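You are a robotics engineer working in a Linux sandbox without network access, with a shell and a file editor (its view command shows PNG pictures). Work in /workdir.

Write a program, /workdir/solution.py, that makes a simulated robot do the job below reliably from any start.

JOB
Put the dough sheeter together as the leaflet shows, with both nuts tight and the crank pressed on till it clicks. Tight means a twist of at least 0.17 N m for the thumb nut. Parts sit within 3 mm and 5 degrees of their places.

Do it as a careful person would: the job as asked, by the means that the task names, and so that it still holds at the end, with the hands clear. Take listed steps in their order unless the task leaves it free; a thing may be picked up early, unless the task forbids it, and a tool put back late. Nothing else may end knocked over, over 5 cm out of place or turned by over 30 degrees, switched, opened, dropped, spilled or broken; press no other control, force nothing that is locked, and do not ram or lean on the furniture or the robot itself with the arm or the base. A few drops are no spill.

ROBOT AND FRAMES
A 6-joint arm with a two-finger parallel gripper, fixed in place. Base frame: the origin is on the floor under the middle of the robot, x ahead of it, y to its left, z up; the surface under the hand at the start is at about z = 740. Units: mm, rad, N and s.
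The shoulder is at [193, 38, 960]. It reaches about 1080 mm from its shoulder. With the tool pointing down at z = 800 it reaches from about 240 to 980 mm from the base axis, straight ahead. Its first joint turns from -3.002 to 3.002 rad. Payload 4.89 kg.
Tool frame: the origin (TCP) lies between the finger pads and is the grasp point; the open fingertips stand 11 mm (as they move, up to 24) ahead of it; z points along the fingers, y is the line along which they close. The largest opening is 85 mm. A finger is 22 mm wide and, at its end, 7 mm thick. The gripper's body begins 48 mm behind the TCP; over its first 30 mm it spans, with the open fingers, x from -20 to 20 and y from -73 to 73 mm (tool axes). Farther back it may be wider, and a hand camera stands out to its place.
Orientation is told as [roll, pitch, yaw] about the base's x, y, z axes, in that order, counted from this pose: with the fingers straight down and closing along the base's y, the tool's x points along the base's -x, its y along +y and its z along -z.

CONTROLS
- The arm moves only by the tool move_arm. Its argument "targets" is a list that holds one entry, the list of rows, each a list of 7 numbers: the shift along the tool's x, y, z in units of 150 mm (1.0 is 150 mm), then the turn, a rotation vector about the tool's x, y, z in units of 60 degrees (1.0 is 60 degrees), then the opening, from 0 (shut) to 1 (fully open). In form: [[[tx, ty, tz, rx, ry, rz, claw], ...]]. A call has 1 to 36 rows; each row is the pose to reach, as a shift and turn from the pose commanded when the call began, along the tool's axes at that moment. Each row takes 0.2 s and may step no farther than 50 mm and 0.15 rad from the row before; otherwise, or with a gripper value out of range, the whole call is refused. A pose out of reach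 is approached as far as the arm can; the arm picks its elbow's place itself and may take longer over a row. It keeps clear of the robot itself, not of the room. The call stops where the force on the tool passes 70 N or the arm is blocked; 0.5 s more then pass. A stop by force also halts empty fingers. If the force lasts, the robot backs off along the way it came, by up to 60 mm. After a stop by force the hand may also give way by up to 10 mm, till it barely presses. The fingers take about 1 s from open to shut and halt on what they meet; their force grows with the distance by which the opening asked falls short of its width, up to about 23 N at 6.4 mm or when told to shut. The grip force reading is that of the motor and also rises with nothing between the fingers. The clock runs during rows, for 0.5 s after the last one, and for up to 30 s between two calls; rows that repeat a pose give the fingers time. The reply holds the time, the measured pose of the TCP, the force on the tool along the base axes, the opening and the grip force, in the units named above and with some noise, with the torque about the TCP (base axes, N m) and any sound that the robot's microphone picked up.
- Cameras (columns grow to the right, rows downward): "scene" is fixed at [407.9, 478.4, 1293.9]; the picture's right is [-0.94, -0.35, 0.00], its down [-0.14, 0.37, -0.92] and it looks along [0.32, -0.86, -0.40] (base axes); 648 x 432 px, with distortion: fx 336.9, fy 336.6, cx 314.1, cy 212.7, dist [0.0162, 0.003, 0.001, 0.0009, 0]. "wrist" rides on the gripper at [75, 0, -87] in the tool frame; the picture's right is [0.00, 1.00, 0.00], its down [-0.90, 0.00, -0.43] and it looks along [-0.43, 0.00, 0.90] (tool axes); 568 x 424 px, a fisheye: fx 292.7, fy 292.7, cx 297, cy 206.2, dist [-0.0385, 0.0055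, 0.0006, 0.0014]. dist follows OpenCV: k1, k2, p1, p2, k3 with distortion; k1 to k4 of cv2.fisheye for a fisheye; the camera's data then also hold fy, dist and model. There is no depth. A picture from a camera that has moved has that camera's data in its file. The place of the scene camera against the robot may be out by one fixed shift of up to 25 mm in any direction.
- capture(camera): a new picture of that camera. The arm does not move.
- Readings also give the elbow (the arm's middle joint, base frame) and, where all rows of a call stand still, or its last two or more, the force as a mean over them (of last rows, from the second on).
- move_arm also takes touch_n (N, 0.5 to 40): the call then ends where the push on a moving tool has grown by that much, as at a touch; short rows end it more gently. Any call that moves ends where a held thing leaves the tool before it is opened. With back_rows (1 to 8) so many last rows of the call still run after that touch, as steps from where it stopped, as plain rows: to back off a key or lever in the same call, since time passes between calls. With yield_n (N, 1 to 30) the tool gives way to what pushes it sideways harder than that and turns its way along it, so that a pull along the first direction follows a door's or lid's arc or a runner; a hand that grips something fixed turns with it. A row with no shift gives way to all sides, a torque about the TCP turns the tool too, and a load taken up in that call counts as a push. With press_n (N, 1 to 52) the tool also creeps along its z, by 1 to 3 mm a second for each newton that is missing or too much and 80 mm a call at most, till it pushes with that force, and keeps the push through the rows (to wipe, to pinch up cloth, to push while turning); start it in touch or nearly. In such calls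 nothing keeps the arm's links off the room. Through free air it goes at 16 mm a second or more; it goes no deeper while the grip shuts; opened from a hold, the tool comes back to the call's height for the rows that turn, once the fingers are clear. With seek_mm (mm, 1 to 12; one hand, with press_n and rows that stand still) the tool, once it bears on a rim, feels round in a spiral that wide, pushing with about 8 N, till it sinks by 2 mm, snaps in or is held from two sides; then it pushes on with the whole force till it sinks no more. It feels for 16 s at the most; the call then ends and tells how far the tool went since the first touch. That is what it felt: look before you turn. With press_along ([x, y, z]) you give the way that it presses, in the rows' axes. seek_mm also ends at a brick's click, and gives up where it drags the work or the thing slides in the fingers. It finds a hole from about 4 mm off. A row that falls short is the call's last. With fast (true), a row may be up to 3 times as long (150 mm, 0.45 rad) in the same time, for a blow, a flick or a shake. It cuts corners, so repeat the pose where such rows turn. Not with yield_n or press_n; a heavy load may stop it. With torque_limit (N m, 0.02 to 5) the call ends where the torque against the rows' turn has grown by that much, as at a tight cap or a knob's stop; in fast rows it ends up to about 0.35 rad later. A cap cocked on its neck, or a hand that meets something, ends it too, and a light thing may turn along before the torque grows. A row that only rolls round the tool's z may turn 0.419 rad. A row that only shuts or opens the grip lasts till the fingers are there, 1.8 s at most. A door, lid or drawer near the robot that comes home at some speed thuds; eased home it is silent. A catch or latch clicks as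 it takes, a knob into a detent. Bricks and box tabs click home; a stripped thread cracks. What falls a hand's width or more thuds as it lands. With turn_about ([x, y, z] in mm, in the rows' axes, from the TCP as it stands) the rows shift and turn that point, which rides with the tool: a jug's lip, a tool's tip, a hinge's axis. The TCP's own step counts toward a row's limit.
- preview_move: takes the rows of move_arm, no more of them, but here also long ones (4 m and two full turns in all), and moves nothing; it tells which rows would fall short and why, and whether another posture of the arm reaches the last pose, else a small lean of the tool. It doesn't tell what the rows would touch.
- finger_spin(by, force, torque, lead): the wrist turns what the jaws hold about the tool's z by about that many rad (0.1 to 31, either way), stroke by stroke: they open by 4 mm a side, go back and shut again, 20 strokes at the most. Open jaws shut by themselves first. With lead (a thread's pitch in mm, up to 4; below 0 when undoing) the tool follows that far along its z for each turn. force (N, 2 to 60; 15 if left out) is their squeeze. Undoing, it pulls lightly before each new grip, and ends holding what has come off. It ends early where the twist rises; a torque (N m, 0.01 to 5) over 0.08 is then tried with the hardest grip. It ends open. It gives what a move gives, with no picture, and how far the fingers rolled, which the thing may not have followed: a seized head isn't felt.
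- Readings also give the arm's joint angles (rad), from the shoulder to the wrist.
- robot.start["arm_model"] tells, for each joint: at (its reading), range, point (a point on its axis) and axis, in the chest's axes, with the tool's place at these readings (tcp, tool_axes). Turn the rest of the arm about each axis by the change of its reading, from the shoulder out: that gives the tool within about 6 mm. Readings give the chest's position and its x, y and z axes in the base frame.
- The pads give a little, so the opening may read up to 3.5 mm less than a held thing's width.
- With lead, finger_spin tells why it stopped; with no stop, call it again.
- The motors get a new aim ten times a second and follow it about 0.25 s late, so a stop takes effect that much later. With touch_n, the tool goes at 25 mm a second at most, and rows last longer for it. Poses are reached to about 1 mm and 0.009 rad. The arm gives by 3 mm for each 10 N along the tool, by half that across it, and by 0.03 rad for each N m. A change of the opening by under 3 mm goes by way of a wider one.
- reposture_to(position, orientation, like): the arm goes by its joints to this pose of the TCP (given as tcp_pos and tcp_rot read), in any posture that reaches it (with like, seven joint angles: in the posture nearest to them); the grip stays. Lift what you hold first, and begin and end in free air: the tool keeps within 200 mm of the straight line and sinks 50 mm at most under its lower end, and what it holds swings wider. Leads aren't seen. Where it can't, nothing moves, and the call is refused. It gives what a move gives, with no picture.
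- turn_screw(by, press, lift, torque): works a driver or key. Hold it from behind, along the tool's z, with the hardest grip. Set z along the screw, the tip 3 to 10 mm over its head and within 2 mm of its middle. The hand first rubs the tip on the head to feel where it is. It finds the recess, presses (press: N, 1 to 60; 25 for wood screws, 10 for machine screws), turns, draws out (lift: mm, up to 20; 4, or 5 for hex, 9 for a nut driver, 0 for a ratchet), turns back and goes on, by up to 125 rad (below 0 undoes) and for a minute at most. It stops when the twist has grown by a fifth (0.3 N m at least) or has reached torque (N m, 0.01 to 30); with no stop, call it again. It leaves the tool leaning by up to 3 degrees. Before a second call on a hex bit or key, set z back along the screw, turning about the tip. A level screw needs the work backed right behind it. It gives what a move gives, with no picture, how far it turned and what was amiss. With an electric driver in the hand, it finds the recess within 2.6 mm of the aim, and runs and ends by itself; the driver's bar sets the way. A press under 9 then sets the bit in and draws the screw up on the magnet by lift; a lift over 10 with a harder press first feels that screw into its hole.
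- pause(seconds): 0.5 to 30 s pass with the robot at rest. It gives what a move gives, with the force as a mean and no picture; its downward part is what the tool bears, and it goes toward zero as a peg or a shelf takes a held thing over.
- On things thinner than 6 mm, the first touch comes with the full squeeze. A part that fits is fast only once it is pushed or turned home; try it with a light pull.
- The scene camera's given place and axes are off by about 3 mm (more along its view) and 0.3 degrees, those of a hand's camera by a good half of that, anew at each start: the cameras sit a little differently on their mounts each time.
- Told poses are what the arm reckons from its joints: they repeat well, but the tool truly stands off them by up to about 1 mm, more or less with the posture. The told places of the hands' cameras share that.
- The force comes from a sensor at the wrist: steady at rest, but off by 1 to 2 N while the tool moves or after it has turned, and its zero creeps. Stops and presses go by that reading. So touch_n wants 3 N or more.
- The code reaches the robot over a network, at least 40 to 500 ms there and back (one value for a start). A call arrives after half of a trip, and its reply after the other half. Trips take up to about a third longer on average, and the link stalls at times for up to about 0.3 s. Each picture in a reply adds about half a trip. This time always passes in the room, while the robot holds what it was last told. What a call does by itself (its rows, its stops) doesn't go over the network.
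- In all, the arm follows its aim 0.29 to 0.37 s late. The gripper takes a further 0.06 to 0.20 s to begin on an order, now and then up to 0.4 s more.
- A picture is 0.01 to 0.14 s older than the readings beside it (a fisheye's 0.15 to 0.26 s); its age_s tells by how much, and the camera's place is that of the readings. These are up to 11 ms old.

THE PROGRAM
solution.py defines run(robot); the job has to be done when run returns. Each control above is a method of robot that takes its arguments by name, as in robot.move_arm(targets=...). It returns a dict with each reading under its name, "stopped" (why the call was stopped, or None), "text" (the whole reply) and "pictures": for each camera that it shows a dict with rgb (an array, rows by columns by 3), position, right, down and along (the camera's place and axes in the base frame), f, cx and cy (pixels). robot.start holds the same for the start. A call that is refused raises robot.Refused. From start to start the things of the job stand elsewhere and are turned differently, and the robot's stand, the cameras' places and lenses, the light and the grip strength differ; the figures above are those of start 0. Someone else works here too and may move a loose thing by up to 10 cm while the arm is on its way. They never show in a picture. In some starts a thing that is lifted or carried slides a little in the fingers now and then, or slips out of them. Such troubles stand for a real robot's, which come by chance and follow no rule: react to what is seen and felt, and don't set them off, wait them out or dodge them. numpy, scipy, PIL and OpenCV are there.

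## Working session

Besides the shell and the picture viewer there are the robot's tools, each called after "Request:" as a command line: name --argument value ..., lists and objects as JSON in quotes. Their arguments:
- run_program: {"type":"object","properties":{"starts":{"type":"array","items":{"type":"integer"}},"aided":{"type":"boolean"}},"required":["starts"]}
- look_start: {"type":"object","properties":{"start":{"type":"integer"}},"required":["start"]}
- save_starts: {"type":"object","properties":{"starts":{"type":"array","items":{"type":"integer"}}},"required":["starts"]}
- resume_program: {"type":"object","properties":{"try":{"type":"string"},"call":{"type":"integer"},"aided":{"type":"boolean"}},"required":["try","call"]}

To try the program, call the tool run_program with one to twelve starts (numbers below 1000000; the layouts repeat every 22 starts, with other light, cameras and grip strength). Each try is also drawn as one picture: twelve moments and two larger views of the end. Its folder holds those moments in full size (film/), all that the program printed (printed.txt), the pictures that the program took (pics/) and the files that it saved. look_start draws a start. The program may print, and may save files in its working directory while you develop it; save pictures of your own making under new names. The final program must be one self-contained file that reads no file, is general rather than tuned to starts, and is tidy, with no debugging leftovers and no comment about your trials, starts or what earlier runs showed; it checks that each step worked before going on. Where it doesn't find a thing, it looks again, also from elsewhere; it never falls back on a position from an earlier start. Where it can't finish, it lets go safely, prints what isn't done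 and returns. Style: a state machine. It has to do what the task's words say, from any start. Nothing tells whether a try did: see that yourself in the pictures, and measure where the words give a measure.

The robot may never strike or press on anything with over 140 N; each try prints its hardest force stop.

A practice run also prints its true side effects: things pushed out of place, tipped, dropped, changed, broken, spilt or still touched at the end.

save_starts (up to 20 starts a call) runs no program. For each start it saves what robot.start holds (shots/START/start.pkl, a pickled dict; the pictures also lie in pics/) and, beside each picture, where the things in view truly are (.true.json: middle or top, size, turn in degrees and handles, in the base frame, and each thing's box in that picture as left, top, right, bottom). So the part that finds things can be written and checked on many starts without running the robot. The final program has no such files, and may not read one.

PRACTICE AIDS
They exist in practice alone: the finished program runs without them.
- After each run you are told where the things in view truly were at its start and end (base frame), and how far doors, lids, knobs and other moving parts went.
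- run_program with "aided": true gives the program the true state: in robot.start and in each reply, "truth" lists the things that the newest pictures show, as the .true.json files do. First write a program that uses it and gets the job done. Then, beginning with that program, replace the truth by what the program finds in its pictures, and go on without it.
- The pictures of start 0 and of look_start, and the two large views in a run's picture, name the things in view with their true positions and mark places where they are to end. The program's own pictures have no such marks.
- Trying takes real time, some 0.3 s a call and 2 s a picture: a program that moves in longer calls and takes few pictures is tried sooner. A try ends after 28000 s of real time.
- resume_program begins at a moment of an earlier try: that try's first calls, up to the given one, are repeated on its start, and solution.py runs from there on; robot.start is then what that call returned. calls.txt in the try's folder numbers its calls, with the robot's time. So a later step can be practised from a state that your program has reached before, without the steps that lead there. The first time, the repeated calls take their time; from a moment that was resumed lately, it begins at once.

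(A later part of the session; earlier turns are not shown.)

View /workdir/v/m.png

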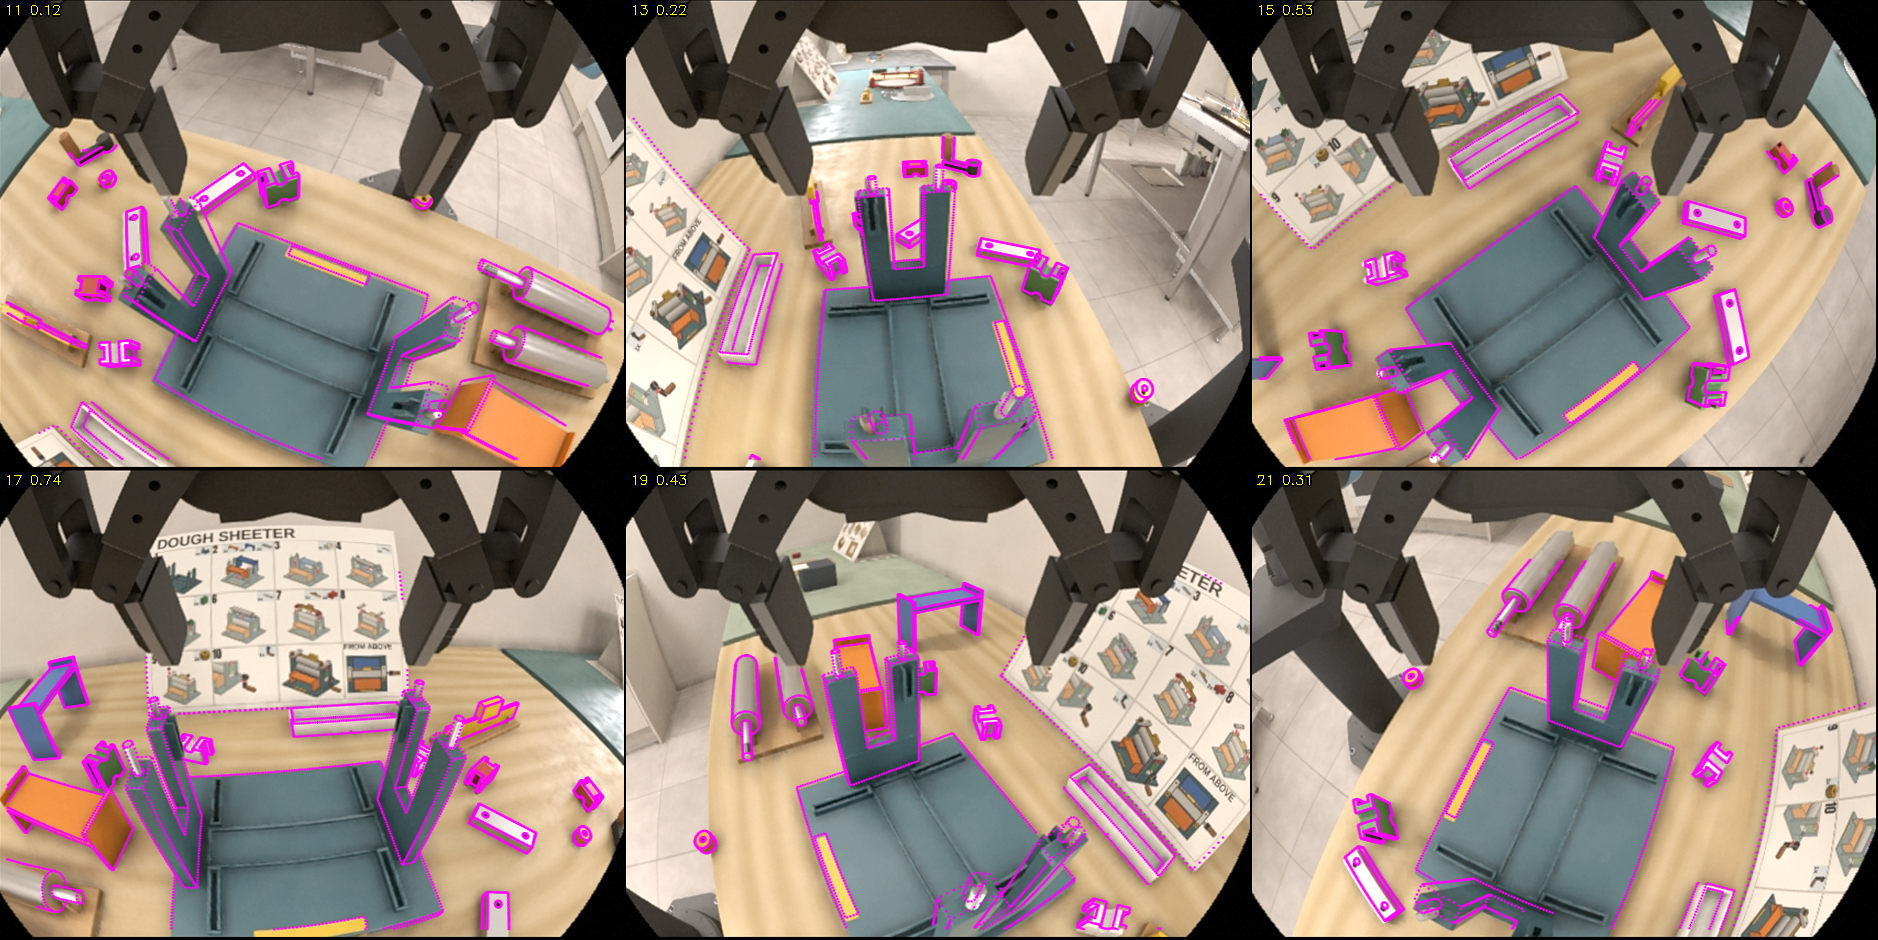

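```bash
cd /workdir/dev; wc -l src/*.py; cat src/1_geometry.py src/2_things.py
```

```text
  200 src/1_geometry.py
  248 src/2_things.py
  270 src/3_vision.py
  162 src/4_arm.py
  170 src/5_room.py
  149 src/6_planner.py
  384 src/7_job.py
    3 src/8_run.py
   86 src/9_dev.py
 1672 total
"""Puts the dough sheeter together as its leaflet shows.

The hand's camera finds every thing by its colour and then fits the edges of its shape to the
picture. A planner chooses grips that are in reach and clear of the things around. A state machine
(class Assembly) takes the parts in the leaflet's order and checks each by sight and by touch.

Units are mm, N and degrees. A pose is a 4 x 4 matrix. The frame's axes are: x to the right as seen
from its yellow label, y to the back, z up from the table.
"""
import itertools
from collections import Counter
from dataclasses import dataclass, field
from functools import cached_property

import cv2
import numpy as np
from scipy.spatial.transform import Rotation

# --------------------------------------------------------------------------------------- geometry

X, Y, Z = np.eye(3)
SAME = np.eye(4)
inverse = np.linalg.inv
norm = np.linalg.norm


def shift(vector):
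    pose = np.eye(4)
    pose[:3, 3] = vector
    return pose


def turn(axis, degrees):
    pose = np.eye(4)
    pose[:3, :3] = cv2.Rodrigues(np.radians(degrees) * np.asarray(axis, float))[0]
    return pose


def twist(step):
    """The pose that shifts by step[:3] and turns by the rotation vector step[3:]."""
    return shift(step[:3]) @ turn(step[3:], 1)


def about(pivot, motion):
    """A motion that is given in the pivot's axes, as a motion in the base's axes."""
    return pivot @ motion @ inverse(pivot)


def origin(pose):
    return pose[:3, 3]


def rotation_vector(pose):
    return Rotation.from_matrix(pose[:3, :3]).as_rotvec(degrees=True)


def apply(pose, points):
    return np.asarray(points) @ pose[:3, :3].T + pose[:3, 3]


def apart(first, second):
    """The distance and the angle between two poses."""
    return norm(origin(first) - origin(second)), norm(rotation_vector(inverse(first) @ second))


def wrap(degrees):
    return (degrees + 180) % 360 - 180


@dataclass
class Boxes:
    """A set of boxes, each turned in its own way."""
    centres: np.ndarray
    axes: np.ndarray
    halves: np.ndarray

    @staticmethod
    def between(limits):
        """From rows of (x0, x1, y0, y1, z0, z1)."""
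        limits = np.reshape(limits, (-1, 3, 2)).astype(float)
        return Boxes(limits.mean(2), np.tile(np.eye(3), (len(limits), 1, 1)), np.ptp(limits, axis=2) / 2)

    @staticmethod
    def joined(sets):
        return Boxes(*(np.concatenate(column) for column in zip(*((s.centres, s.axes, s.halves) for s in sets))))

    def at(self, pose):
        return Boxes(apply(pose, self.centres), pose[:3, :3] @ self.axes, self.halves)

    def lattice(self, fractions):
        """For each box, the points at these fractions of its half sizes."""
        steps = np.array(list(itertools.product(fractions, repeat=3)))
        return self.centres[:, None] + (steps * self.halves[:, None]) @ self.axes.transpose(0, 2, 1)

    @cached_property
    def spans(self):
        return np.einsum("nij,nj->ni", abs(self.axes), self.halves)

    def gap(self, other, enough=25.0):
        """The least gap to the other boxes along a separating axis; below 0 where they overlap."""
        offsets = other.centres[None] - self.centres[:, None]
        mine, theirs = np.nonzero((abs(offsets) - self.spans[:, None] - other.spans[None]).max(2) < enough)
        if not len(mine):
            return enough
        a, b = self.axes[mine].transpose(0, 2, 1), other.axes[theirs].transpose(0, 2, 1)
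        axes = np.concatenate([a, b, np.cross(a[:, :, None], b[:, None]).reshape(-1, 9, 3) + 1e-9], axis=1)
        axes /= norm(axes, axis=2, keepdims=True)
        gaps = (abs(axes @ offsets[mine, theirs, :, None])
                - abs(axes @ self.axes[mine]) @ self.halves[mine, :, None]
                - abs(axes @ other.axes[theirs]) @ other.halves[theirs, :, None])
        return min(enough, gaps.max(1).min())


class Shape:
    """A solid of boxes and cylinders along the axes, with the edges that a camera sees on it.

    Boxes are (x0, x1, y0, y1, z0, z1); the smooth ones show no edges. Cylinders and holes are
    (one end, other end, radius); the rounded ones show no rims. Lines are further edges, as pairs of points.
    """

    def __init__(self, boxes=(), cylinders=(), holes=(), lines=(), smooth=(), rounded=(), spacing=2.0):
        self.spacing = spacing
        self.limits = np.sort(np.reshape([*boxes, *smooth], (-1, 3, 2)).astype(float))
        self.cylinders = [self._rod(*cylinder) for cylinder in (*cylinders, *rounded)]
        around = [np.c_[a - r * (1 - abs(axis)), a + length * axis + r * (1 - abs(axis))]
                  for a, axis, length, r in self.cylinders]
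        self.hull = Boxes.between([*self.limits, *around])
        self.corners = self.hull.lattice((-1, 1)).reshape(-1, 3)
        self.middle = (self.corners.min(0) + self.corners.max(0)) / 2
        self.radius = norm(self.corners - self.middle, axis=1).max()
        holes = [self._rod(*hole) for hole in holes]
        edges = [self._line(a, b) for a, b in lines]
        edges += [self._box_edges(limits, holes) for limits in self.limits[:len(boxes)]]
        edges += [self._rims(*cylinder) for cylinder in self.cylinders[:len(cylinders)]]
        for hole in holes:
            rims = self._rims(*hole)
            edges.append(rims[(abs(rims[:, None, :3] - self.hull.centres) < self.hull.halves + 0.01).all(2).any(1)])
        self.fixed_edges = np.vstack(edges)

    @staticmethod
    def _rod(a, b, radius):
        along = np.subtract(b, a, dtype=float)
        return np.array(a, float), along / norm(along), norm(along), radius

    def _line(self, a, b):
        """Rows of (point, direction) along a line."""
        along = np.subtract(b, a, dtype=float)
        count = max(1, int(norm(along) / self.spacing))
        points = a + np.outer((np.arange(count) + 0.5) / count, along)
        return np.c_[points, np.tile(along / norm(along), (count, 1))]

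    def _rims(self, start, axis, length, radius):
        count = max(12, int(2 * np.pi * radius / self.spacing))
        angles = (np.arange(count) + 0.5) * 2 * np.pi / count
        out = np.outer(np.cos(angles), np.roll(axis, 1)) + np.outer(np.sin(angles), np.roll(axis, 2))
        return np.vstack([np.c_[start + end * axis + radius * out, np.cross(axis, out)] for end in (0, length)])

    def _box_edges(self, limits, holes):
        """The box's edges, less those that lie flush with another box or in a hole."""
        pairs = itertools.combinations(itertools.product(*limits), 2)
        edges = np.vstack([self._line(a, b) for a, b in pairs if np.not_equal(a, b).sum() == 1])
        points, u, v = edges[:, :3], np.roll(edges[:, 3:], 1, 1), np.roll(edges[:, 3:], 2, 1)
        probes = np.array([points + 0.05 * (i * u + j * v) for i in (1, -1) for j in (1, -1)])[:, :, None]
        filled = ((probes > self.limits[..., 0]) & (probes < self.limits[..., 1])).all(3).any(2)
        keep = filled.sum(0) % 2 == 1
        for start, axis, _, radius in holes:
            keep &= norm(np.cross(points - start, axis), axis=1) > radius
        return edges[keep]

    def hides(self, points, eye, margin=-0.15):
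        """For each point, whether the solid (grown by the margin) lies between it and the eye."""
        rays = eye - points + 1e-9
        low = (self.limits[..., 0] - margin - points[:, None]) / rays[:, None]
        high = (self.limits[..., 1] + margin - points[:, None]) / rays[:, None]
        spans = [(np.minimum(low, high).max(2).T, np.maximum(low, high).min(2).T)]
        for start, axis, length, radius in self.cylinders:
            across, heading = np.cross(points - start, axis), np.cross(rays, axis)
            square = (heading ** 2).sum(1)
            nearest = -(across * heading).sum(1) / square
            half = np.sqrt(np.maximum(nearest ** 2 - ((across ** 2).sum(1) - (radius + margin) ** 2) / square, 0))
            ends = (np.array([[-margin], [length + margin]]) - (points - start) @ axis) / (rays @ axis)
            spans.append((np.maximum(nearest - half, ends.min(0)), np.minimum(nearest + half, ends.max(0))))
        enter, leave = (np.vstack(column) for column in zip(*spans))
        return ((leave > np.maximum(enter, 0)) & (enter < 1)).any(0)

    def edges(self, eye):
        """Rows of (point, direction) on the edges and outlines that are seen from the eye."""
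        edges = [self.fixed_edges]
        for start, axis, length, radius in self.cylinders:
            side = np.cross(axis, eye - start)
            ratio = radius / max(norm(side), 1e-9)
            if ratio < 1:
                side /= norm(side)
                for sign in (1, -1):
                    foot = start + radius * (ratio * np.cross(side, axis) + sign * np.sqrt(1 - ratio ** 2) * side)
                    edges.append(self._line(foot, foot + length * axis))
        edges = np.vstack(edges)
        return edges[~self.hides(edges[:, :3], eye)]


# ------------------------------------------------------------------------------------- the things

TABLE_TOP = 740.0


@dataclass(eq=False)
class Grip:
    tool: np.ndarray  # the tool's pose in the part's axes
    width: float
    cost: float
    spare: bool = False  # whether it only serves to move the part about on the table


@dataclass(eq=False)
class Kind:
    """What is known of a kind of thing before it is seen."""
    name: str
    colour: str
    shape: Shape
    symmetries: list = field(default_factory=lambda: [SAME])
    pinches: tuple = ()  # (closing axis, width, point between the pads, fingertips' reach beyond it, cost)
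    toppled: tuple = ()  # the turns that it can rest in, other than upright
    spare_pinches: tuple = ()
    stand: Shape = None  # what it is delivered on, in its own axes
    patch: Boxes = None  # where to look for its colour, if not all over
    mark: tuple = None  # (colour, points) that tell its ends apart
    travel: float = 0.0  # how far it goes in its guides before it is seated
    fall: float = 0.0  # how much of that it may slide by itself, where the hand can't follow
    roll: float = 0.0  # how far it rolls toward the back as it does so
    steepest: float = 47.0  # how far the hand may lean at its seat

    @cached_property
    def rests(self):
        """Its poses over a point of the table; the first is the one it is delivered in."""
        lowest = (self.stand or self.shape).corners[:, 2].min()
        return [shift(-lowest * Z)] + [shift(-apply(way, self.shape.corners)[:, 2].min() * Z) @ way
                                       for way in self.toppled]

    @cached_property
    def alike(self):
        """The motions that leave it as it is: its symmetries, about its middle."""
        return [about(shift(self.shape.middle), way) for way in self.symmetries]

    def reversible(self, rest):
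        """Whether, resting so, it looks the same end for end."""
        return any(np.allclose((turn(Z, 180) @ rest)[:3, :3], (rest @ way)[:3, :3]) for way in self.symmetries)

    @cached_property
    def grips(self):
        """Each pinch from every side on which the hand is clear of the part itself."""
        grips = []
        for pinch, sign in itertools.product([*self.pinches, *self.spare_pinches], (1, -1)):
            axis, width, point, reach, cost = pinch
            for angle in range(0, 360, 15):
                along = apply(turn(axis, angle), np.roll(axis, 1))
                tool = shift(point + (reach - fingertip(width)) * along)
                tool[:3, :3] = np.c_[np.cross(sign * axis, along), sign * axis, along]
                if hand(width + 4).at(tool).gap(self.shape.hull) > 1:
                    grips.append(Grip(tool, width, cost, any(pinch is spare for spare in self.spare_pinches)))
        return grips


def mirrored(*boxes):
    """The boxes and their mirror images in x."""
    return [(sign * box[0], sign * box[1], *box[2:]) for box in boxes for sign in (1, -1)]


def fourfold(x0, x1, y0, y1, z0, z1):
    """The box and its mirror images in x and y."""
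    return mirrored((x0, x1, y0, y1, z0, z1), (x0, x1, -y0, -y1, z0, z1))


def rectangle(x0, x1, y0, y1, z):
    corners = [(x0, y0, z), (x1, y0, z), (x1, y1, z), (x0, y1, z)]
    return list(zip(corners, corners[1:] + corners[:1]))


def turns(axis, step):
    return [turn(axis, angle) for angle in range(0, 360, step)]


def both_ways(poses):
    return [turn(Z, angle) @ pose for angle in (0, 180) for pose in poses]


def table_kind(name, colour, height):
    deck = height - 12
    shape = Shape([*mirrored((74, 78, -28.75, 28.75, 0, height)), (-74, 74, -28.75, 28.75, deck - 8, deck)], spacing=3)
    pinches = [(Y, 58, (x, 0, deck - 4), 16, abs(x) / 10) for x in (0, 12, -12)]
    return Kind(name, colour, shape, turns(Z, 180), pinches, (turn(X, 90), turn(X, 180)), travel=10)


def block_kind(name, colour, height, grooves, depth, travel, fall):
    shape = Shape([(-12, 12, -14.4, 14.4, 0, height), *fourfold(6.75, 12, 14.4, 21, 0, height)],
                  holes=[((-12, 0, z), (12, 0, z), 6.3) for z in grooves],
                  lines=[((-12, y, z), (12, y, z)) for z in grooves for y in (-6.3, 6.3)], spacing=1.5)
    middle = (0, 0, height / 2)
    pinches = [(X, 24, (0, 0, height - 7), depth - 7, 0), (X, 24, middle, 5, 1), (Y, 42, middle, 5, 1),
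               (Y, 42, (0, 0, height - 7), 4, 2), (Z, height, middle, 5, 1)]
    toppled = [turn(Y, 90), turn(X, 90)]
    if len(grooves) == 2:
        return Kind(name, colour, shape, both_ways(turns(X, 180)), pinches, toppled, travel=travel, fall=fall)
    return Kind(name, colour, shape, turns(Z, 180), pinches, toppled + [turn(X, 180)], travel=travel, fall=fall)


def roller_kind(name, shaft_end, bare, **seating):
    shape = Shape(cylinders=[((-85, 0, 0), (85, 0, 0), 20.1), ((-116, 0, 0), (-85, 0, 0), 6),
                             ((85, 0, 0), (shaft_end, 0, 0), 6)], spacing=3)
    cradle = Shape([(-108, 108, -38, 38, -34, -23), *mirrored((87, 99, -16, 16, -23, 0))])
    symmetries = turns(X, 5) if shaft_end > 116 else both_ways(turns(X, 5))
    kind = Kind(name, "pale", shape, symmetries, toppled=[SAME], stand=cradle,
                mark=("grey", [(x, 0, 0) for x in bare]), **seating)
    kind.grips = [Grip(shift((x, 0, fingertip(40) - reach)) @ way, 40, cost + abs(x) / 6)
                  for reach, cost in ((13, 0), (8, 1)) for x in (0, 12, -12) for way in both_ways([turn(X, 180)])]
    return kind


def fingertip(opening):
    """How far the fingertips stand ahead of the TCP."""
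    return float(np.interp(opening, (25, 40, 60, 85), (24, 23, 19, 11)))


def hand(opening):
    """The gripper and its camera in the tool's axes."""
    tip, inner = fingertip(opening), opening / 2
    boxes = [(-20, 20, -38, 38, -96, -48), (-38, 38, -38, 38, -200, -90),
             (62, 100, -16, 16, -122, -85), (-58, 62, -18, 18, -135, -82)]
    for sign in (1, -1):
        boxes += [(-11, 11, sign * inner, sign * (inner + 7), tip - 38, tip),
                  (-11, 11, sign * inner, sign * (inner + 13), tip - 45, tip - 8),
                  (-19.5, 19.5, sign * max(inner - 8, 9), sign * (inner + 32), tip - 62, tip - 42),
                  (-19.5, 19.5, sign * 9, sign * (63 + opening / 8.5), -96, tip - 55)]
    return Boxes.between(boxes)


UPRIGHT_X, STUD_Y = 99, -29
FRAME = Kind("frame", "teal", Shape(
    [(-115, 115, -100, 100, 1, 13), *mirrored((93, 105, -42, 42, 13, 60)), *fourfold(93, 105, 15.2, 42, 60, 148)],
    cylinders=[((x, y, 148), (x, y, top), 3) for x in (UPRIGHT_X, -UPRIGHT_X)
               for y, top in ((STUD_Y, 170), (-STUD_Y, 163))],
    lines=rectangle(-45, 45, -97, -85, 14.5),
    smooth=[*mirrored((87, 92.9, 23, 34, 112, 147)), *fourfold(71, 82, 23, 89, 13, 22), (-84, 84, -23, 23, 0, 19)],
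    spacing=3), mark=("yellow", [(x, -91, 14) for x in (-35, -12, 12, 35)]))
LEAFLET_LEAN = shift(2 * Z) @ turn(X, -29)
LEAFLET = Kind("leaflet", "pale", Shape([(-210, 210, 0, 1, 0, 297)], spacing=8),
               patch=Boxes.between((-210, 210, 0, 120, 0, 2)).at(inverse(LEAFLET_LEAN)),
               stand=Shape([(-220, 220, -8, 150, 0, 310)]))
LEAFLET.rests = [LEAFLET_LEAN]

FLOUR_PAN = Kind(
    "flour pan", "pale",
    Shape([(-80, 80, -19, 19, 0, 3)], lines=rectangle(-80, 80, -19, 19, 22) + rectangle(-77, 77, -16, 16, 3),
          smooth=[*mirrored((77, 80, -19, 19, 3, 22)), *fourfold(0, 77, 16, 19, 3, 22)], spacing=3),
    turns(Z, 180),
    [(Y, 38, (x, 0, 15), 6, abs(x) / 10) for x in (0, 14, -14)] + [(Z, 22, (0, 0, 11), 0, 2)],
    [turn(X, 90), turn(X, 180)], patch=Boxes.between((-80, 80, -19, 19, 0, 22)), travel=5)
TAKE_OFF_TABLE = table_kind("take-off table", "orange", 64)
FEED_TABLE = table_kind("feed table", "blue", 98)
BED_BLOCK = block_kind("bed block", "pale", 22, grooves=[22], depth=11, travel=88, fall=10)
GAP_BLOCK = block_kind("gap block", "green", 43, grooves=[0, 43], depth=18, travel=66, fall=0)
TOP_BLOCK = block_kind("top block", "red", 21, grooves=[0], depth=9, travel=23, fall=10)
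DRIVE_ROLLER = roller_kind("drive roller", 150, bare=(124, 130, 136, 142), travel=72, fall=12, roll=2.5, steepest=62)
PLAIN_ROLLER = roller_kind("plain roller", 116, bare=(-109, -102, 102, 109), travel=29, fall=0)
FINGER_GUARD = Kind(
    "finger guard", "yellow", Shape([(-91.7, 91.7, -2, 2, 0, 29.8), (-24.7, 24.7, -5.9, 5.9, 24, 51.8)], spacing=3),
    turns(Z, 180), [(Y, 12, (0, 0, 42), 7, 0), (X, 50, (0, 0, 43), 3, 2)], [turn(X, 90)],
    stand=Shape([(-85, 85, -18, 18, -10, 0), *mirrored((54, 66, -9, 9, 0, 10))]), travel=33)
CAP_BAR = Kind(
    "cap bar", "pale",
    Shape([(-12, 12, -42, 42, 0, 12)], holes=[((0, y, 0), (0, y, 12), 3.7) for y in (STUD_Y, -STUD_Y)], spacing=1.5),
    both_ways(turns(Y, 180)), [(X, 24, (0, 0, 7), 5, 0), (X, 24, (0, 0, 9), 0, 1), (Z, 12, (0, 0, 6), 0, 1)],
    [turn(Y, 90)], travel=22)
THUMB_NUT = Kind(
    "thumb nut", "yellow",
    Shape(cylinders=[((0, 0, 5), (0, 0, 16), 11.4), ((0, 0, 0), (0, 0, 5), 7)],
          holes=[((0, 0, 0), (0, 0, 16), 3.4)], spacing=1.5),
    turns(Z, 15), [(Y, 23, (0, 0, 10), 6, 0), (Y, 23, (0, 0, 11), 2, 1)], [turn(X, 180), turn(X, 90)],
    travel=10, steepest=3)
CRANK = Kind(
    "crank", "dark",
    Shape([(0, 62, -8, 8, 2, 14)], cylinders=[((0, 0, 0), (0, 0, 24), 12.9)],
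          rounded=[((55.3, 0, 19), (55.3, 0, 67), 10.9)]),
    pinches=[(Y, 26, (0, 0, 14), 5, 0)], spare_pinches=[(axis, 22, (55.3, 0, 48), 7, 1) for axis in (X, Y)],
    toppled=[turn(X, 90), turn(X, -90)], patch=Boxes.between([(-12, 12, -12, 12, 0, 24), (0, 46, -8, 8, 2, 14)]),
    travel=20, steepest=62)


@dataclass(eq=False)
class Step:
    """One part of the leaflet and its seat, in the frame's axes."""
    name: str
    kind: Kind
    seat: np.ndarray


def one(kind, seat):
    return [Step(kind.name, kind, seat)]


def pair(kind, y, z):
    return [Step(f"{side} {kind.name}", kind, shift((x, y, z)))
            for side, x in (("left", -UPRIGHT_X), ("right", UPRIGHT_X))]


STEPS = [*one(FLOUR_PAN, shift((0, 0, 14))),
         *one(TAKE_OFF_TABLE, shift((0, -56, 14))),
         *one(FEED_TABLE, shift((0, 56, 14))),
         *pair(BED_BLOCK, 0, 60),
         *one(DRIVE_ROLLER, shift((0, 0, 82))),
         *pair(GAP_BLOCK, 0, 82),
         *one(PLAIN_ROLLER, shift((0, 0, 125))),
         *one(FINGER_GUARD, shift((0, 28.5, 116))),
         *pair(TOP_BLOCK, 0, 125),
         *pair(CAP_BAR, 0, 148),
         *pair(THUMB_NUT, STUD_Y, 160),
         *one(CRANK, shift((130, 0, 82)) @ turn(Y, 90))]


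@dataclass(eq=False)
class Thing:
    """A thing of the room, as last seen."""
    kind: Kind
    pose: np.ndarray
    score: float = 0.0
    handled: bool = False
    upset: bool = False  # whether it has fallen or been knocked, so that it may rest in any way

    @property
    def middle(self):
        return apply(self.pose, self.kind.shape.middle)

    @property
    def corners(self):
        return apply(self.pose, self.kind.shape.corners)

    @property
    def top(self):
        return np.r_[self.middle[:2], self.corners[:, 2].max()]

    @property
    def hull(self):
        return self.kind.shape.hull.at(self.pose)

    def hides(self, points, eye):
        local = inverse(self.pose)
        return self.kind.shape.hides(apply(local, points), apply(local, eye), margin=0.3)
```

```bash
cd /workdir/dev; cat src/3_vision.py
```

```text
# ----------------------------------------------------------------------------------------- vision

WOOD = np.array([200.0, 165.0, 115.0])  # pictures are balanced so that the table has this colour
ANY_HUE = (-180, 180)
COLOURS = {  # ranges of hue, saturation and brightness
    "wood": [((26, 46), (0.27, 0.56), (85, 999)), ((26, 62), (0.2, 0.45), (190, 999))],
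    "pale": [((-20, 80), (0, 0.25), (85, 999)), (ANY_HUE, (0, 0.12), (150, 999))],
    "grey": [(ANY_HUE, (0, 0.27), (0, 999))],
    "dark": [(ANY_HUE, (0, 0.36), (0, 125))],
    "teal": [((130, 212), (0.1, 1), (15, 999))],
    "blue": [((208, 250), (0.3, 1), (30, 999))],
    "green": [((75, 140), (0.28, 1), (20, 999))],
    "red": [((-20, 14), (0.42, 1), (40, 999))],
    "orange": [((14, 31), (0.6, 1), (70, 999)), ((14, 36), (0.52, 1), (195, 999))],
    "yellow": [((32, 65), (0.54, 1), (50, 999))],
}
EDGE_WAYS = 8  # edges are sorted into so many directions
ON_TABLE = np.array([20, 20, 0, 0, 0, 20.0])  # how freely a fit may shift and turn a thing
ANYHOW = np.array([5, 5, 5, 8, 8, 8.0])


def hue_saturation_value(image):
    return cv2.split(cv2.cvtColor(image.astype(np.float32), cv2.COLOR_RGB2HSV))


class Camera:
    """What all pictures of the hand's camera share: its place on the tool and its colour cast."""

    def __init__(self, data, tool):
        pose = shift(data["position"])
        pose[:3, :3] = Rotation.from_matrix(np.c_[data["right"], data["down"], data["along"]]).as_matrix()
        self.mount = inverse(tool) @ pose
        hue, saturation, value = hue_saturation_value(cv2.blur(data["rgb"], (5, 5)))
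        warm = (hue > 20) & (hue < 50) & (saturation < 0.6) & (value > 0.6 * np.percentile(value, 80))
        wood = warm & (saturation > 0.75 * np.percentile(saturation[warm], 90))
        self.gains = WOOD / np.median(data["rgb"][wood], axis=0)


class Picture:
    """A picture of the hand's camera."""

    def __init__(self, data, tool, opening, camera):
        self.data, self.tool, self.camera = data, tool, camera
        self.image = cv2.GaussianBlur((data["rgb"] * camera.gains).astype(np.float32), (0, 0), 0.7)
        self.size = np.array(self.image.shape[1::-1])
        self.free = np.zeros(self.image.shape[:2], np.float32)  # 1 where the hand isn't in the way
        cv2.circle(self.free, (int(data["cx"]), int(data["cy"])), int(1.03 * data["f"]), 1, -1)
        cv2.rectangle(self.free, (0, 0), tuple(self.size - 1), 0, 6)
        body = hand(opening).at(tool)
        for points in body.lattice((-1, 0, 1))[hand(opening).centres[:, 2] > -80]:
            cv2.fillConvexPoly(self.free, cv2.convexHull(self.project(points).astype(np.int32)), 0)
        self.free = cv2.erode(self.free, np.ones((7, 7)))
        self.masks = {}

    @property
    def pose(self):
        return self.tool @ self.camera.mount

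    def project(self, points):
        local = apply(inverse(self.pose), points)
        off_axis = np.maximum(norm(local[..., :2], axis=-1), 1e-9)
        angle = np.arctan2(off_axis, local[..., 2])
        scale = angle * np.polyval([*self.data["dist"][::-1], 1], angle ** 2) / off_axis
        return local[..., :2] * scale[..., None] * (self.data["f"], self.data["fy"]) + (self.data["cx"], self.data["cy"])

    @staticmethod
    def sample(layer, pixels, how=cv2.INTER_LINEAR):
        """The layer's values at rows of pixels, 0 beyond the picture."""
        return cv2.remap(layer, pixels.astype(np.float32), None, how)

    def shows(self, points, others=()):
        """For each point, whether it is in view, with neither the hand nor the other things before it."""
        if not len(points):
            return np.zeros(0, bool)
        seen = self.sample(self.free, self.project(points)[None])[0] > 0.5
        for other in others:
            seen[seen] = ~other.hides(points[seen], origin(self.pose))
        return seen

    def mask(self, colour):
        if colour not in self.masks:
            hue, saturation, value = hue_saturation_value(self.image)
            inside = [((hue - first) % 360 <= last - first) & (weakest <= saturation) & (saturation <= strongest)
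                      & (darkest <= value) & (value <= brightest)
                      for (first, last), (weakest, strongest), (darkest, brightest) in COLOURS[colour]]
            self.masks[colour] = np.any(inside, axis=0).astype(np.float32)
        return self.masks[colour]

    def colours(self, colour, points, others=()):
        """For those of the points that are in view, whether they have the colour."""
        return list(self.sample(self.mask(colour), self.project(points)[None])[0][self.shows(points, others)])

    @cached_property
    def edge_distances(self):
        """For each direction, every pixel's distance from the nearest edge that runs in it."""
        slopes = np.stack([cv2.Sobel(self.image, -1, 1, 0), cv2.Sobel(self.image, -1, 0, 1)])
        steepest = (slopes ** 2).sum(0).argmax(2)[None, :, :, None]
        across, down = np.take_along_axis(slopes, steepest, 3)[..., 0]
        least = max(20, 2.5 * np.median(np.hypot(across, down)[self.free > 0]))
        edges = cv2.Canny(across.astype(np.int16), down.astype(np.int16), least, 1.8 * least, L2gradient=True) > 0
        ways = np.arctan2(down, across)
        blank = [~edges | (abs(np.sin(ways - np.pi * k / EDGE_WAYS)) > 0.42) for k in range(EDGE_WAYS)]
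        return np.array([cv2.distanceTransform(b.astype(np.uint8), cv2.DIST_L2, 3).clip(0, 99) for b in blank],
                        np.float16)

    def outline(self, shape, pose, others=()):
        """The shape's edges in view: their points, their pixels and their normals in the picture."""
        edges = shape.edges(apply(inverse(pose), origin(self.pose)))
        points = apply(pose, edges[:, :3])
        pixels = self.project(points)
        along = self.project(apply(pose, edges[:, :3] + edges[:, 3:])) - pixels
        lengths = norm(along, axis=1)
        keep = self.shows(points, others) & (lengths * norm(points - origin(self.pose), axis=1) > 0.2 * self.data["f"])
        return points[keep], pixels[keep], along[keep, ::-1] * (1, -1) / lengths[keep, None]

    def slopes(self, points, normals):
        """How many pixels each point goes along its normal for 1 mm along x, y and z."""
        return ((self.project(points + np.eye(3)[:, None]) - self.project(points)) * normals).sum(2).T

    def nearest_edges(self, pixels, normals, reach):
        """How far along each normal the best edge within reach lies, and how strong it is."""
        steps = np.arange(-reach - 1, reach + 1.01, 0.5)
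        lines = pixels[:, None] + normals[:, None] * steps[:, None]
        beside = (normals[:, ::-1] * (1, -1))[:, None]
        profiles = sum(self.sample(self.image, lines + k * beside, cv2.INTER_CUBIC) for k in (-1, 0, 1)) / 3
        slopes = norm(profiles[:, 2:] - profiles[:, :-2], axis=2)
        before, here, after, steps = slopes[:, :-2], slopes[:, 1:-1], slopes[:, 2:], steps[2:-2]
        peaks = here * ((here >= before) & (here > after))
        best = (np.arange(len(pixels)), (np.sqrt(peaks) * np.exp(-0.6 * (steps / reach) ** 2)).argmax(1))
        bend = np.minimum(before[best] - 2 * here[best] + after[best], -1e-6)
        return steps[best[1]] + np.clip(0.25 * (before[best] - after[best]) / bend, -0.5, 0.5), peaks[best]


def motion_slopes(points, slopes, pivot):
    """Picture.slopes for the six ways in which a body can shift and turn about the pivot."""
    slopes = slopes @ pivot[:3, :3]
    return np.c_[slopes, np.radians(np.cross(apply(inverse(pivot), points), slopes))]


def fit(shape, pose, pictures, freedom, others=(), pivot=None, reaches=(3, 2, 2, 1.5), mount_freedom=(0,) * 6):
    """Moves the pose until the shape's edges lie on those of the pictures.

    The freedom tells how far the pose may be off, along and about the pivot's axes. With a
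    mount_freedom, the camera's place on the tool is set right in the same go.
    """
    pivot = shift(apply(pose, shape.middle)) if pivot is None else pivot
    scales = np.r_[freedom, mount_freedom]
    total = np.zeros(12)
    for reach in reaches:
        stiffness, pull = np.eye(12), -total
        for picture in pictures:
            points, pixels, normals = picture.outline(shape, pose, others)
            if len(points):
                offsets, strengths = picture.nearest_edges(pixels, normals, reach)
                weights = np.clip((strengths - 3) / 15, 0, 1) / (1 + (3 * offsets / reach) ** 2) ** 2
                slopes = picture.slopes(points, normals)
                rows = np.c_[motion_slopes(points, slopes, pivot), -motion_slopes(points, slopes, picture.pose)] * scales
                stiffness += rows.T @ (rows * weights[:, None])
                pull += rows.T @ (offsets * weights)
        step = np.linalg.solve(stiffness, pull)
        total += step
        pose = about(pivot, twist(step[:6] * scales[:6])) @ pose
        pictures[0].camera.mount = pictures[0].camera.mount @ twist(step[6:] * scales[6:])
    return pose


def likeness(kind, pose, pictures, others=()):
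    """How well the pictures show such a thing at this pose, from 0 to 1: by its edges and its colours."""
    patch = kind.patch or kind.shape.hull
    sizes = patch.halves.prod(1)
    inner = apply(pose, np.vstack(patch.lattice((-0.6, 0, 0.6))[sizes > sizes.max() / 8]))
    on_edge, in_colour, marked = [False] * 5, [0.0], [0.5]
    for picture in pictures:
        _, pixels, normals = picture.outline(kind.shape, pose, others)
        if len(pixels):
            offsets, strengths = picture.nearest_edges(pixels, normals, 3)
            on_edge += list((abs(offsets) < 1) & (strengths > 6))
        in_colour += picture.colours(kind.colour, inner, others)
        if kind.mark:
            marked += picture.colours(kind.mark[0], apply(pose, kind.mark[1]), others)
    return np.mean(on_edge) * min(1, np.mean(in_colour) / 0.6) * min(1, 0.3 + np.mean(marked))


def best_pictures(thing, pictures, others=(), count=3):
    """The pictures that show most of the thing from near by."""
    worth = [picture.shows(thing.corners, others).mean() ** 2 / norm(thing.middle - origin(picture.pose))
             for picture in pictures]
    return [pictures[k] for k in np.argsort(worth)[::-1][:count] if worth[k] >= 0.4 * max(worth)]


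class Chart:
    """A square piece of the table, as a grid onto which pictures are laid."""

    def __init__(self, centre, half, cell=3.0):
        self.cell, self.corner = cell, np.asarray(centre[:2]) - half
        steps = np.arange(0, 2 * half, cell)
        self.places = self.corner + np.stack(np.meshgrid(steps, steps), -1)

    def cells(self, points):
        return np.round((np.asarray(points)[..., :2] - self.corner) / self.cell).astype(np.int32)

    def share(self, colour, pictures, height):
        """For each cell at this height, how far the pictures show the colour; steep views count most."""
        points = np.dstack([self.places, np.full(self.places.shape[:2], height)])
        votes, weights = 0, 1e-3
        for picture in pictures:
            rays, pixels = origin(picture.pose) - points, picture.project(points)
            weight = picture.sample(picture.free, pixels) * (rays[..., 2] / norm(rays, axis=2)) ** 8
            votes = votes + weight * picture.sample(picture.mask(colour), pixels)
            weights = weights + weight
        return (votes / weights).astype(np.float32)


def colour_guesses(kind, rest, headings, pictures, chart, count, allowed):
    """The poses at which a thing resting so would best cover a patch of its colour."""
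    patch = (kind.patch or kind.shape.hull).at(rest)
    share = chart.share(kind.colour, pictures, np.average(patch.centres[:, 2], weights=patch.halves.prod(1)))
    stencil = Chart((0, 0), chart.cell * int(norm(patch.lattice((-1, 1))[..., :2], axis=2).max() / chart.cell + 7),
                    chart.cell)
    scores = []
    for heading in headings:
        inside = np.zeros(stencil.places.shape[:2], np.float32)
        for corners in patch.at(turn(Z, heading)).lattice((-1, 1)):
            cv2.fillConvexPoly(inside, cv2.convexHull(stencil.cells(corners)), 1)
        around = cv2.dilate(inside, np.ones((9, 9))) - cv2.dilate(inside, np.ones((3, 3)))
        scores.append(cv2.filter2D(share, -1, inside / inside.sum() - around / around.sum(),
                                   borderType=cv2.BORDER_CONSTANT))
    scores = np.array(scores) * allowed
    guesses = []
    while len(guesses) < count and scores.max() > 0.15:
        heading, row, column = np.unravel_index(scores.argmax(), scores.shape)
        guesses.append((shift((*chart.places[row, column], 0)) @ turn(Z, headings[heading]) @ rest, scores.max()))
        scores[:, norm(chart.places - chart.places[row, column], axis=2) < np.clip(kind.shape.radius, 25, 50)] = 0
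    return guesses


def edge_guesses(shape, pose, pictures, pivot, span, count=2):
    """The poses that lay most edges on edges, of those shifted in the pivot's xy plane and turned about its z."""
    step = max(1.5, shape.radius / 70)
    shifts = step * np.array(list(itertools.product(range(-6, 7), repeat=2)))
    guesses = []
    for angle in np.linspace(-span, span, 1 + 2 * round(np.radians(span) * shape.radius / (1.3 * step))):
        turned = about(pivot, turn(Z, angle)) @ pose
        hits = [np.zeros((3, len(shifts)))]
        for picture in pictures:
            points, pixels, normals = (column[::2] for column in picture.outline(shape, turned))
            moves = np.stack([picture.project(points + axis) - pixels for axis in pivot[:3, :2].T], 1)
            spots = np.clip(np.round(pixels[:, None] + shifts @ moves), 0, picture.size - 1).astype(int)
            ways = np.round(np.arctan2(normals[:, 1], normals[:, 0]) * EDGE_WAYS / np.pi).astype(int) % EDGE_WAYS
            hits.append(np.maximum(0, 1 - picture.edge_distances[ways[:, None], spots[..., 1], spots[..., 0]] / 3.5))
        scores = np.vstack(hits).mean(0)
        guesses.append((scores.max(), shift(pivot[:3, :2] @ shifts[scores.argmax()]) @ turned))
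    return [pose for _, pose in sorted(guesses, key=lambda guess: -guess[0])[:count]]


def find(kind, rests, pictures, chart, count, allowed=True, others=(), headings=range(0, 360, 10)):
    """Things of this kind that the pictures may show on the chart, the likeliest first."""
    found = []
    for rest in rests:
        for guess, contrast in colour_guesses(kind, rest, headings, pictures, chart, count, allowed):
            best = best_pictures(Thing(kind, guess), pictures, others)
            pivot, span = shift(apply(guess, kind.shape.middle)), min(90, 2200 / kind.shape.radius)
            ends = [guess] if kind.reversible(rest) else [guess, about(pivot, turn(Z, 180)) @ guess]
            poses = [fit(kind.shape, pose, best, ON_TABLE, others)
                     for end in ends for pose in edge_guesses(kind.shape, end, best[:2], pivot, span)]
            things = [Thing(kind, pose, likeness(kind, pose, best, others) * min(1, 0.5 + contrast)) for pose in poses]
            found.append(max(things, key=lambda thing: thing.score))
    return sorted(found, key=lambda thing: -thing.score)
```

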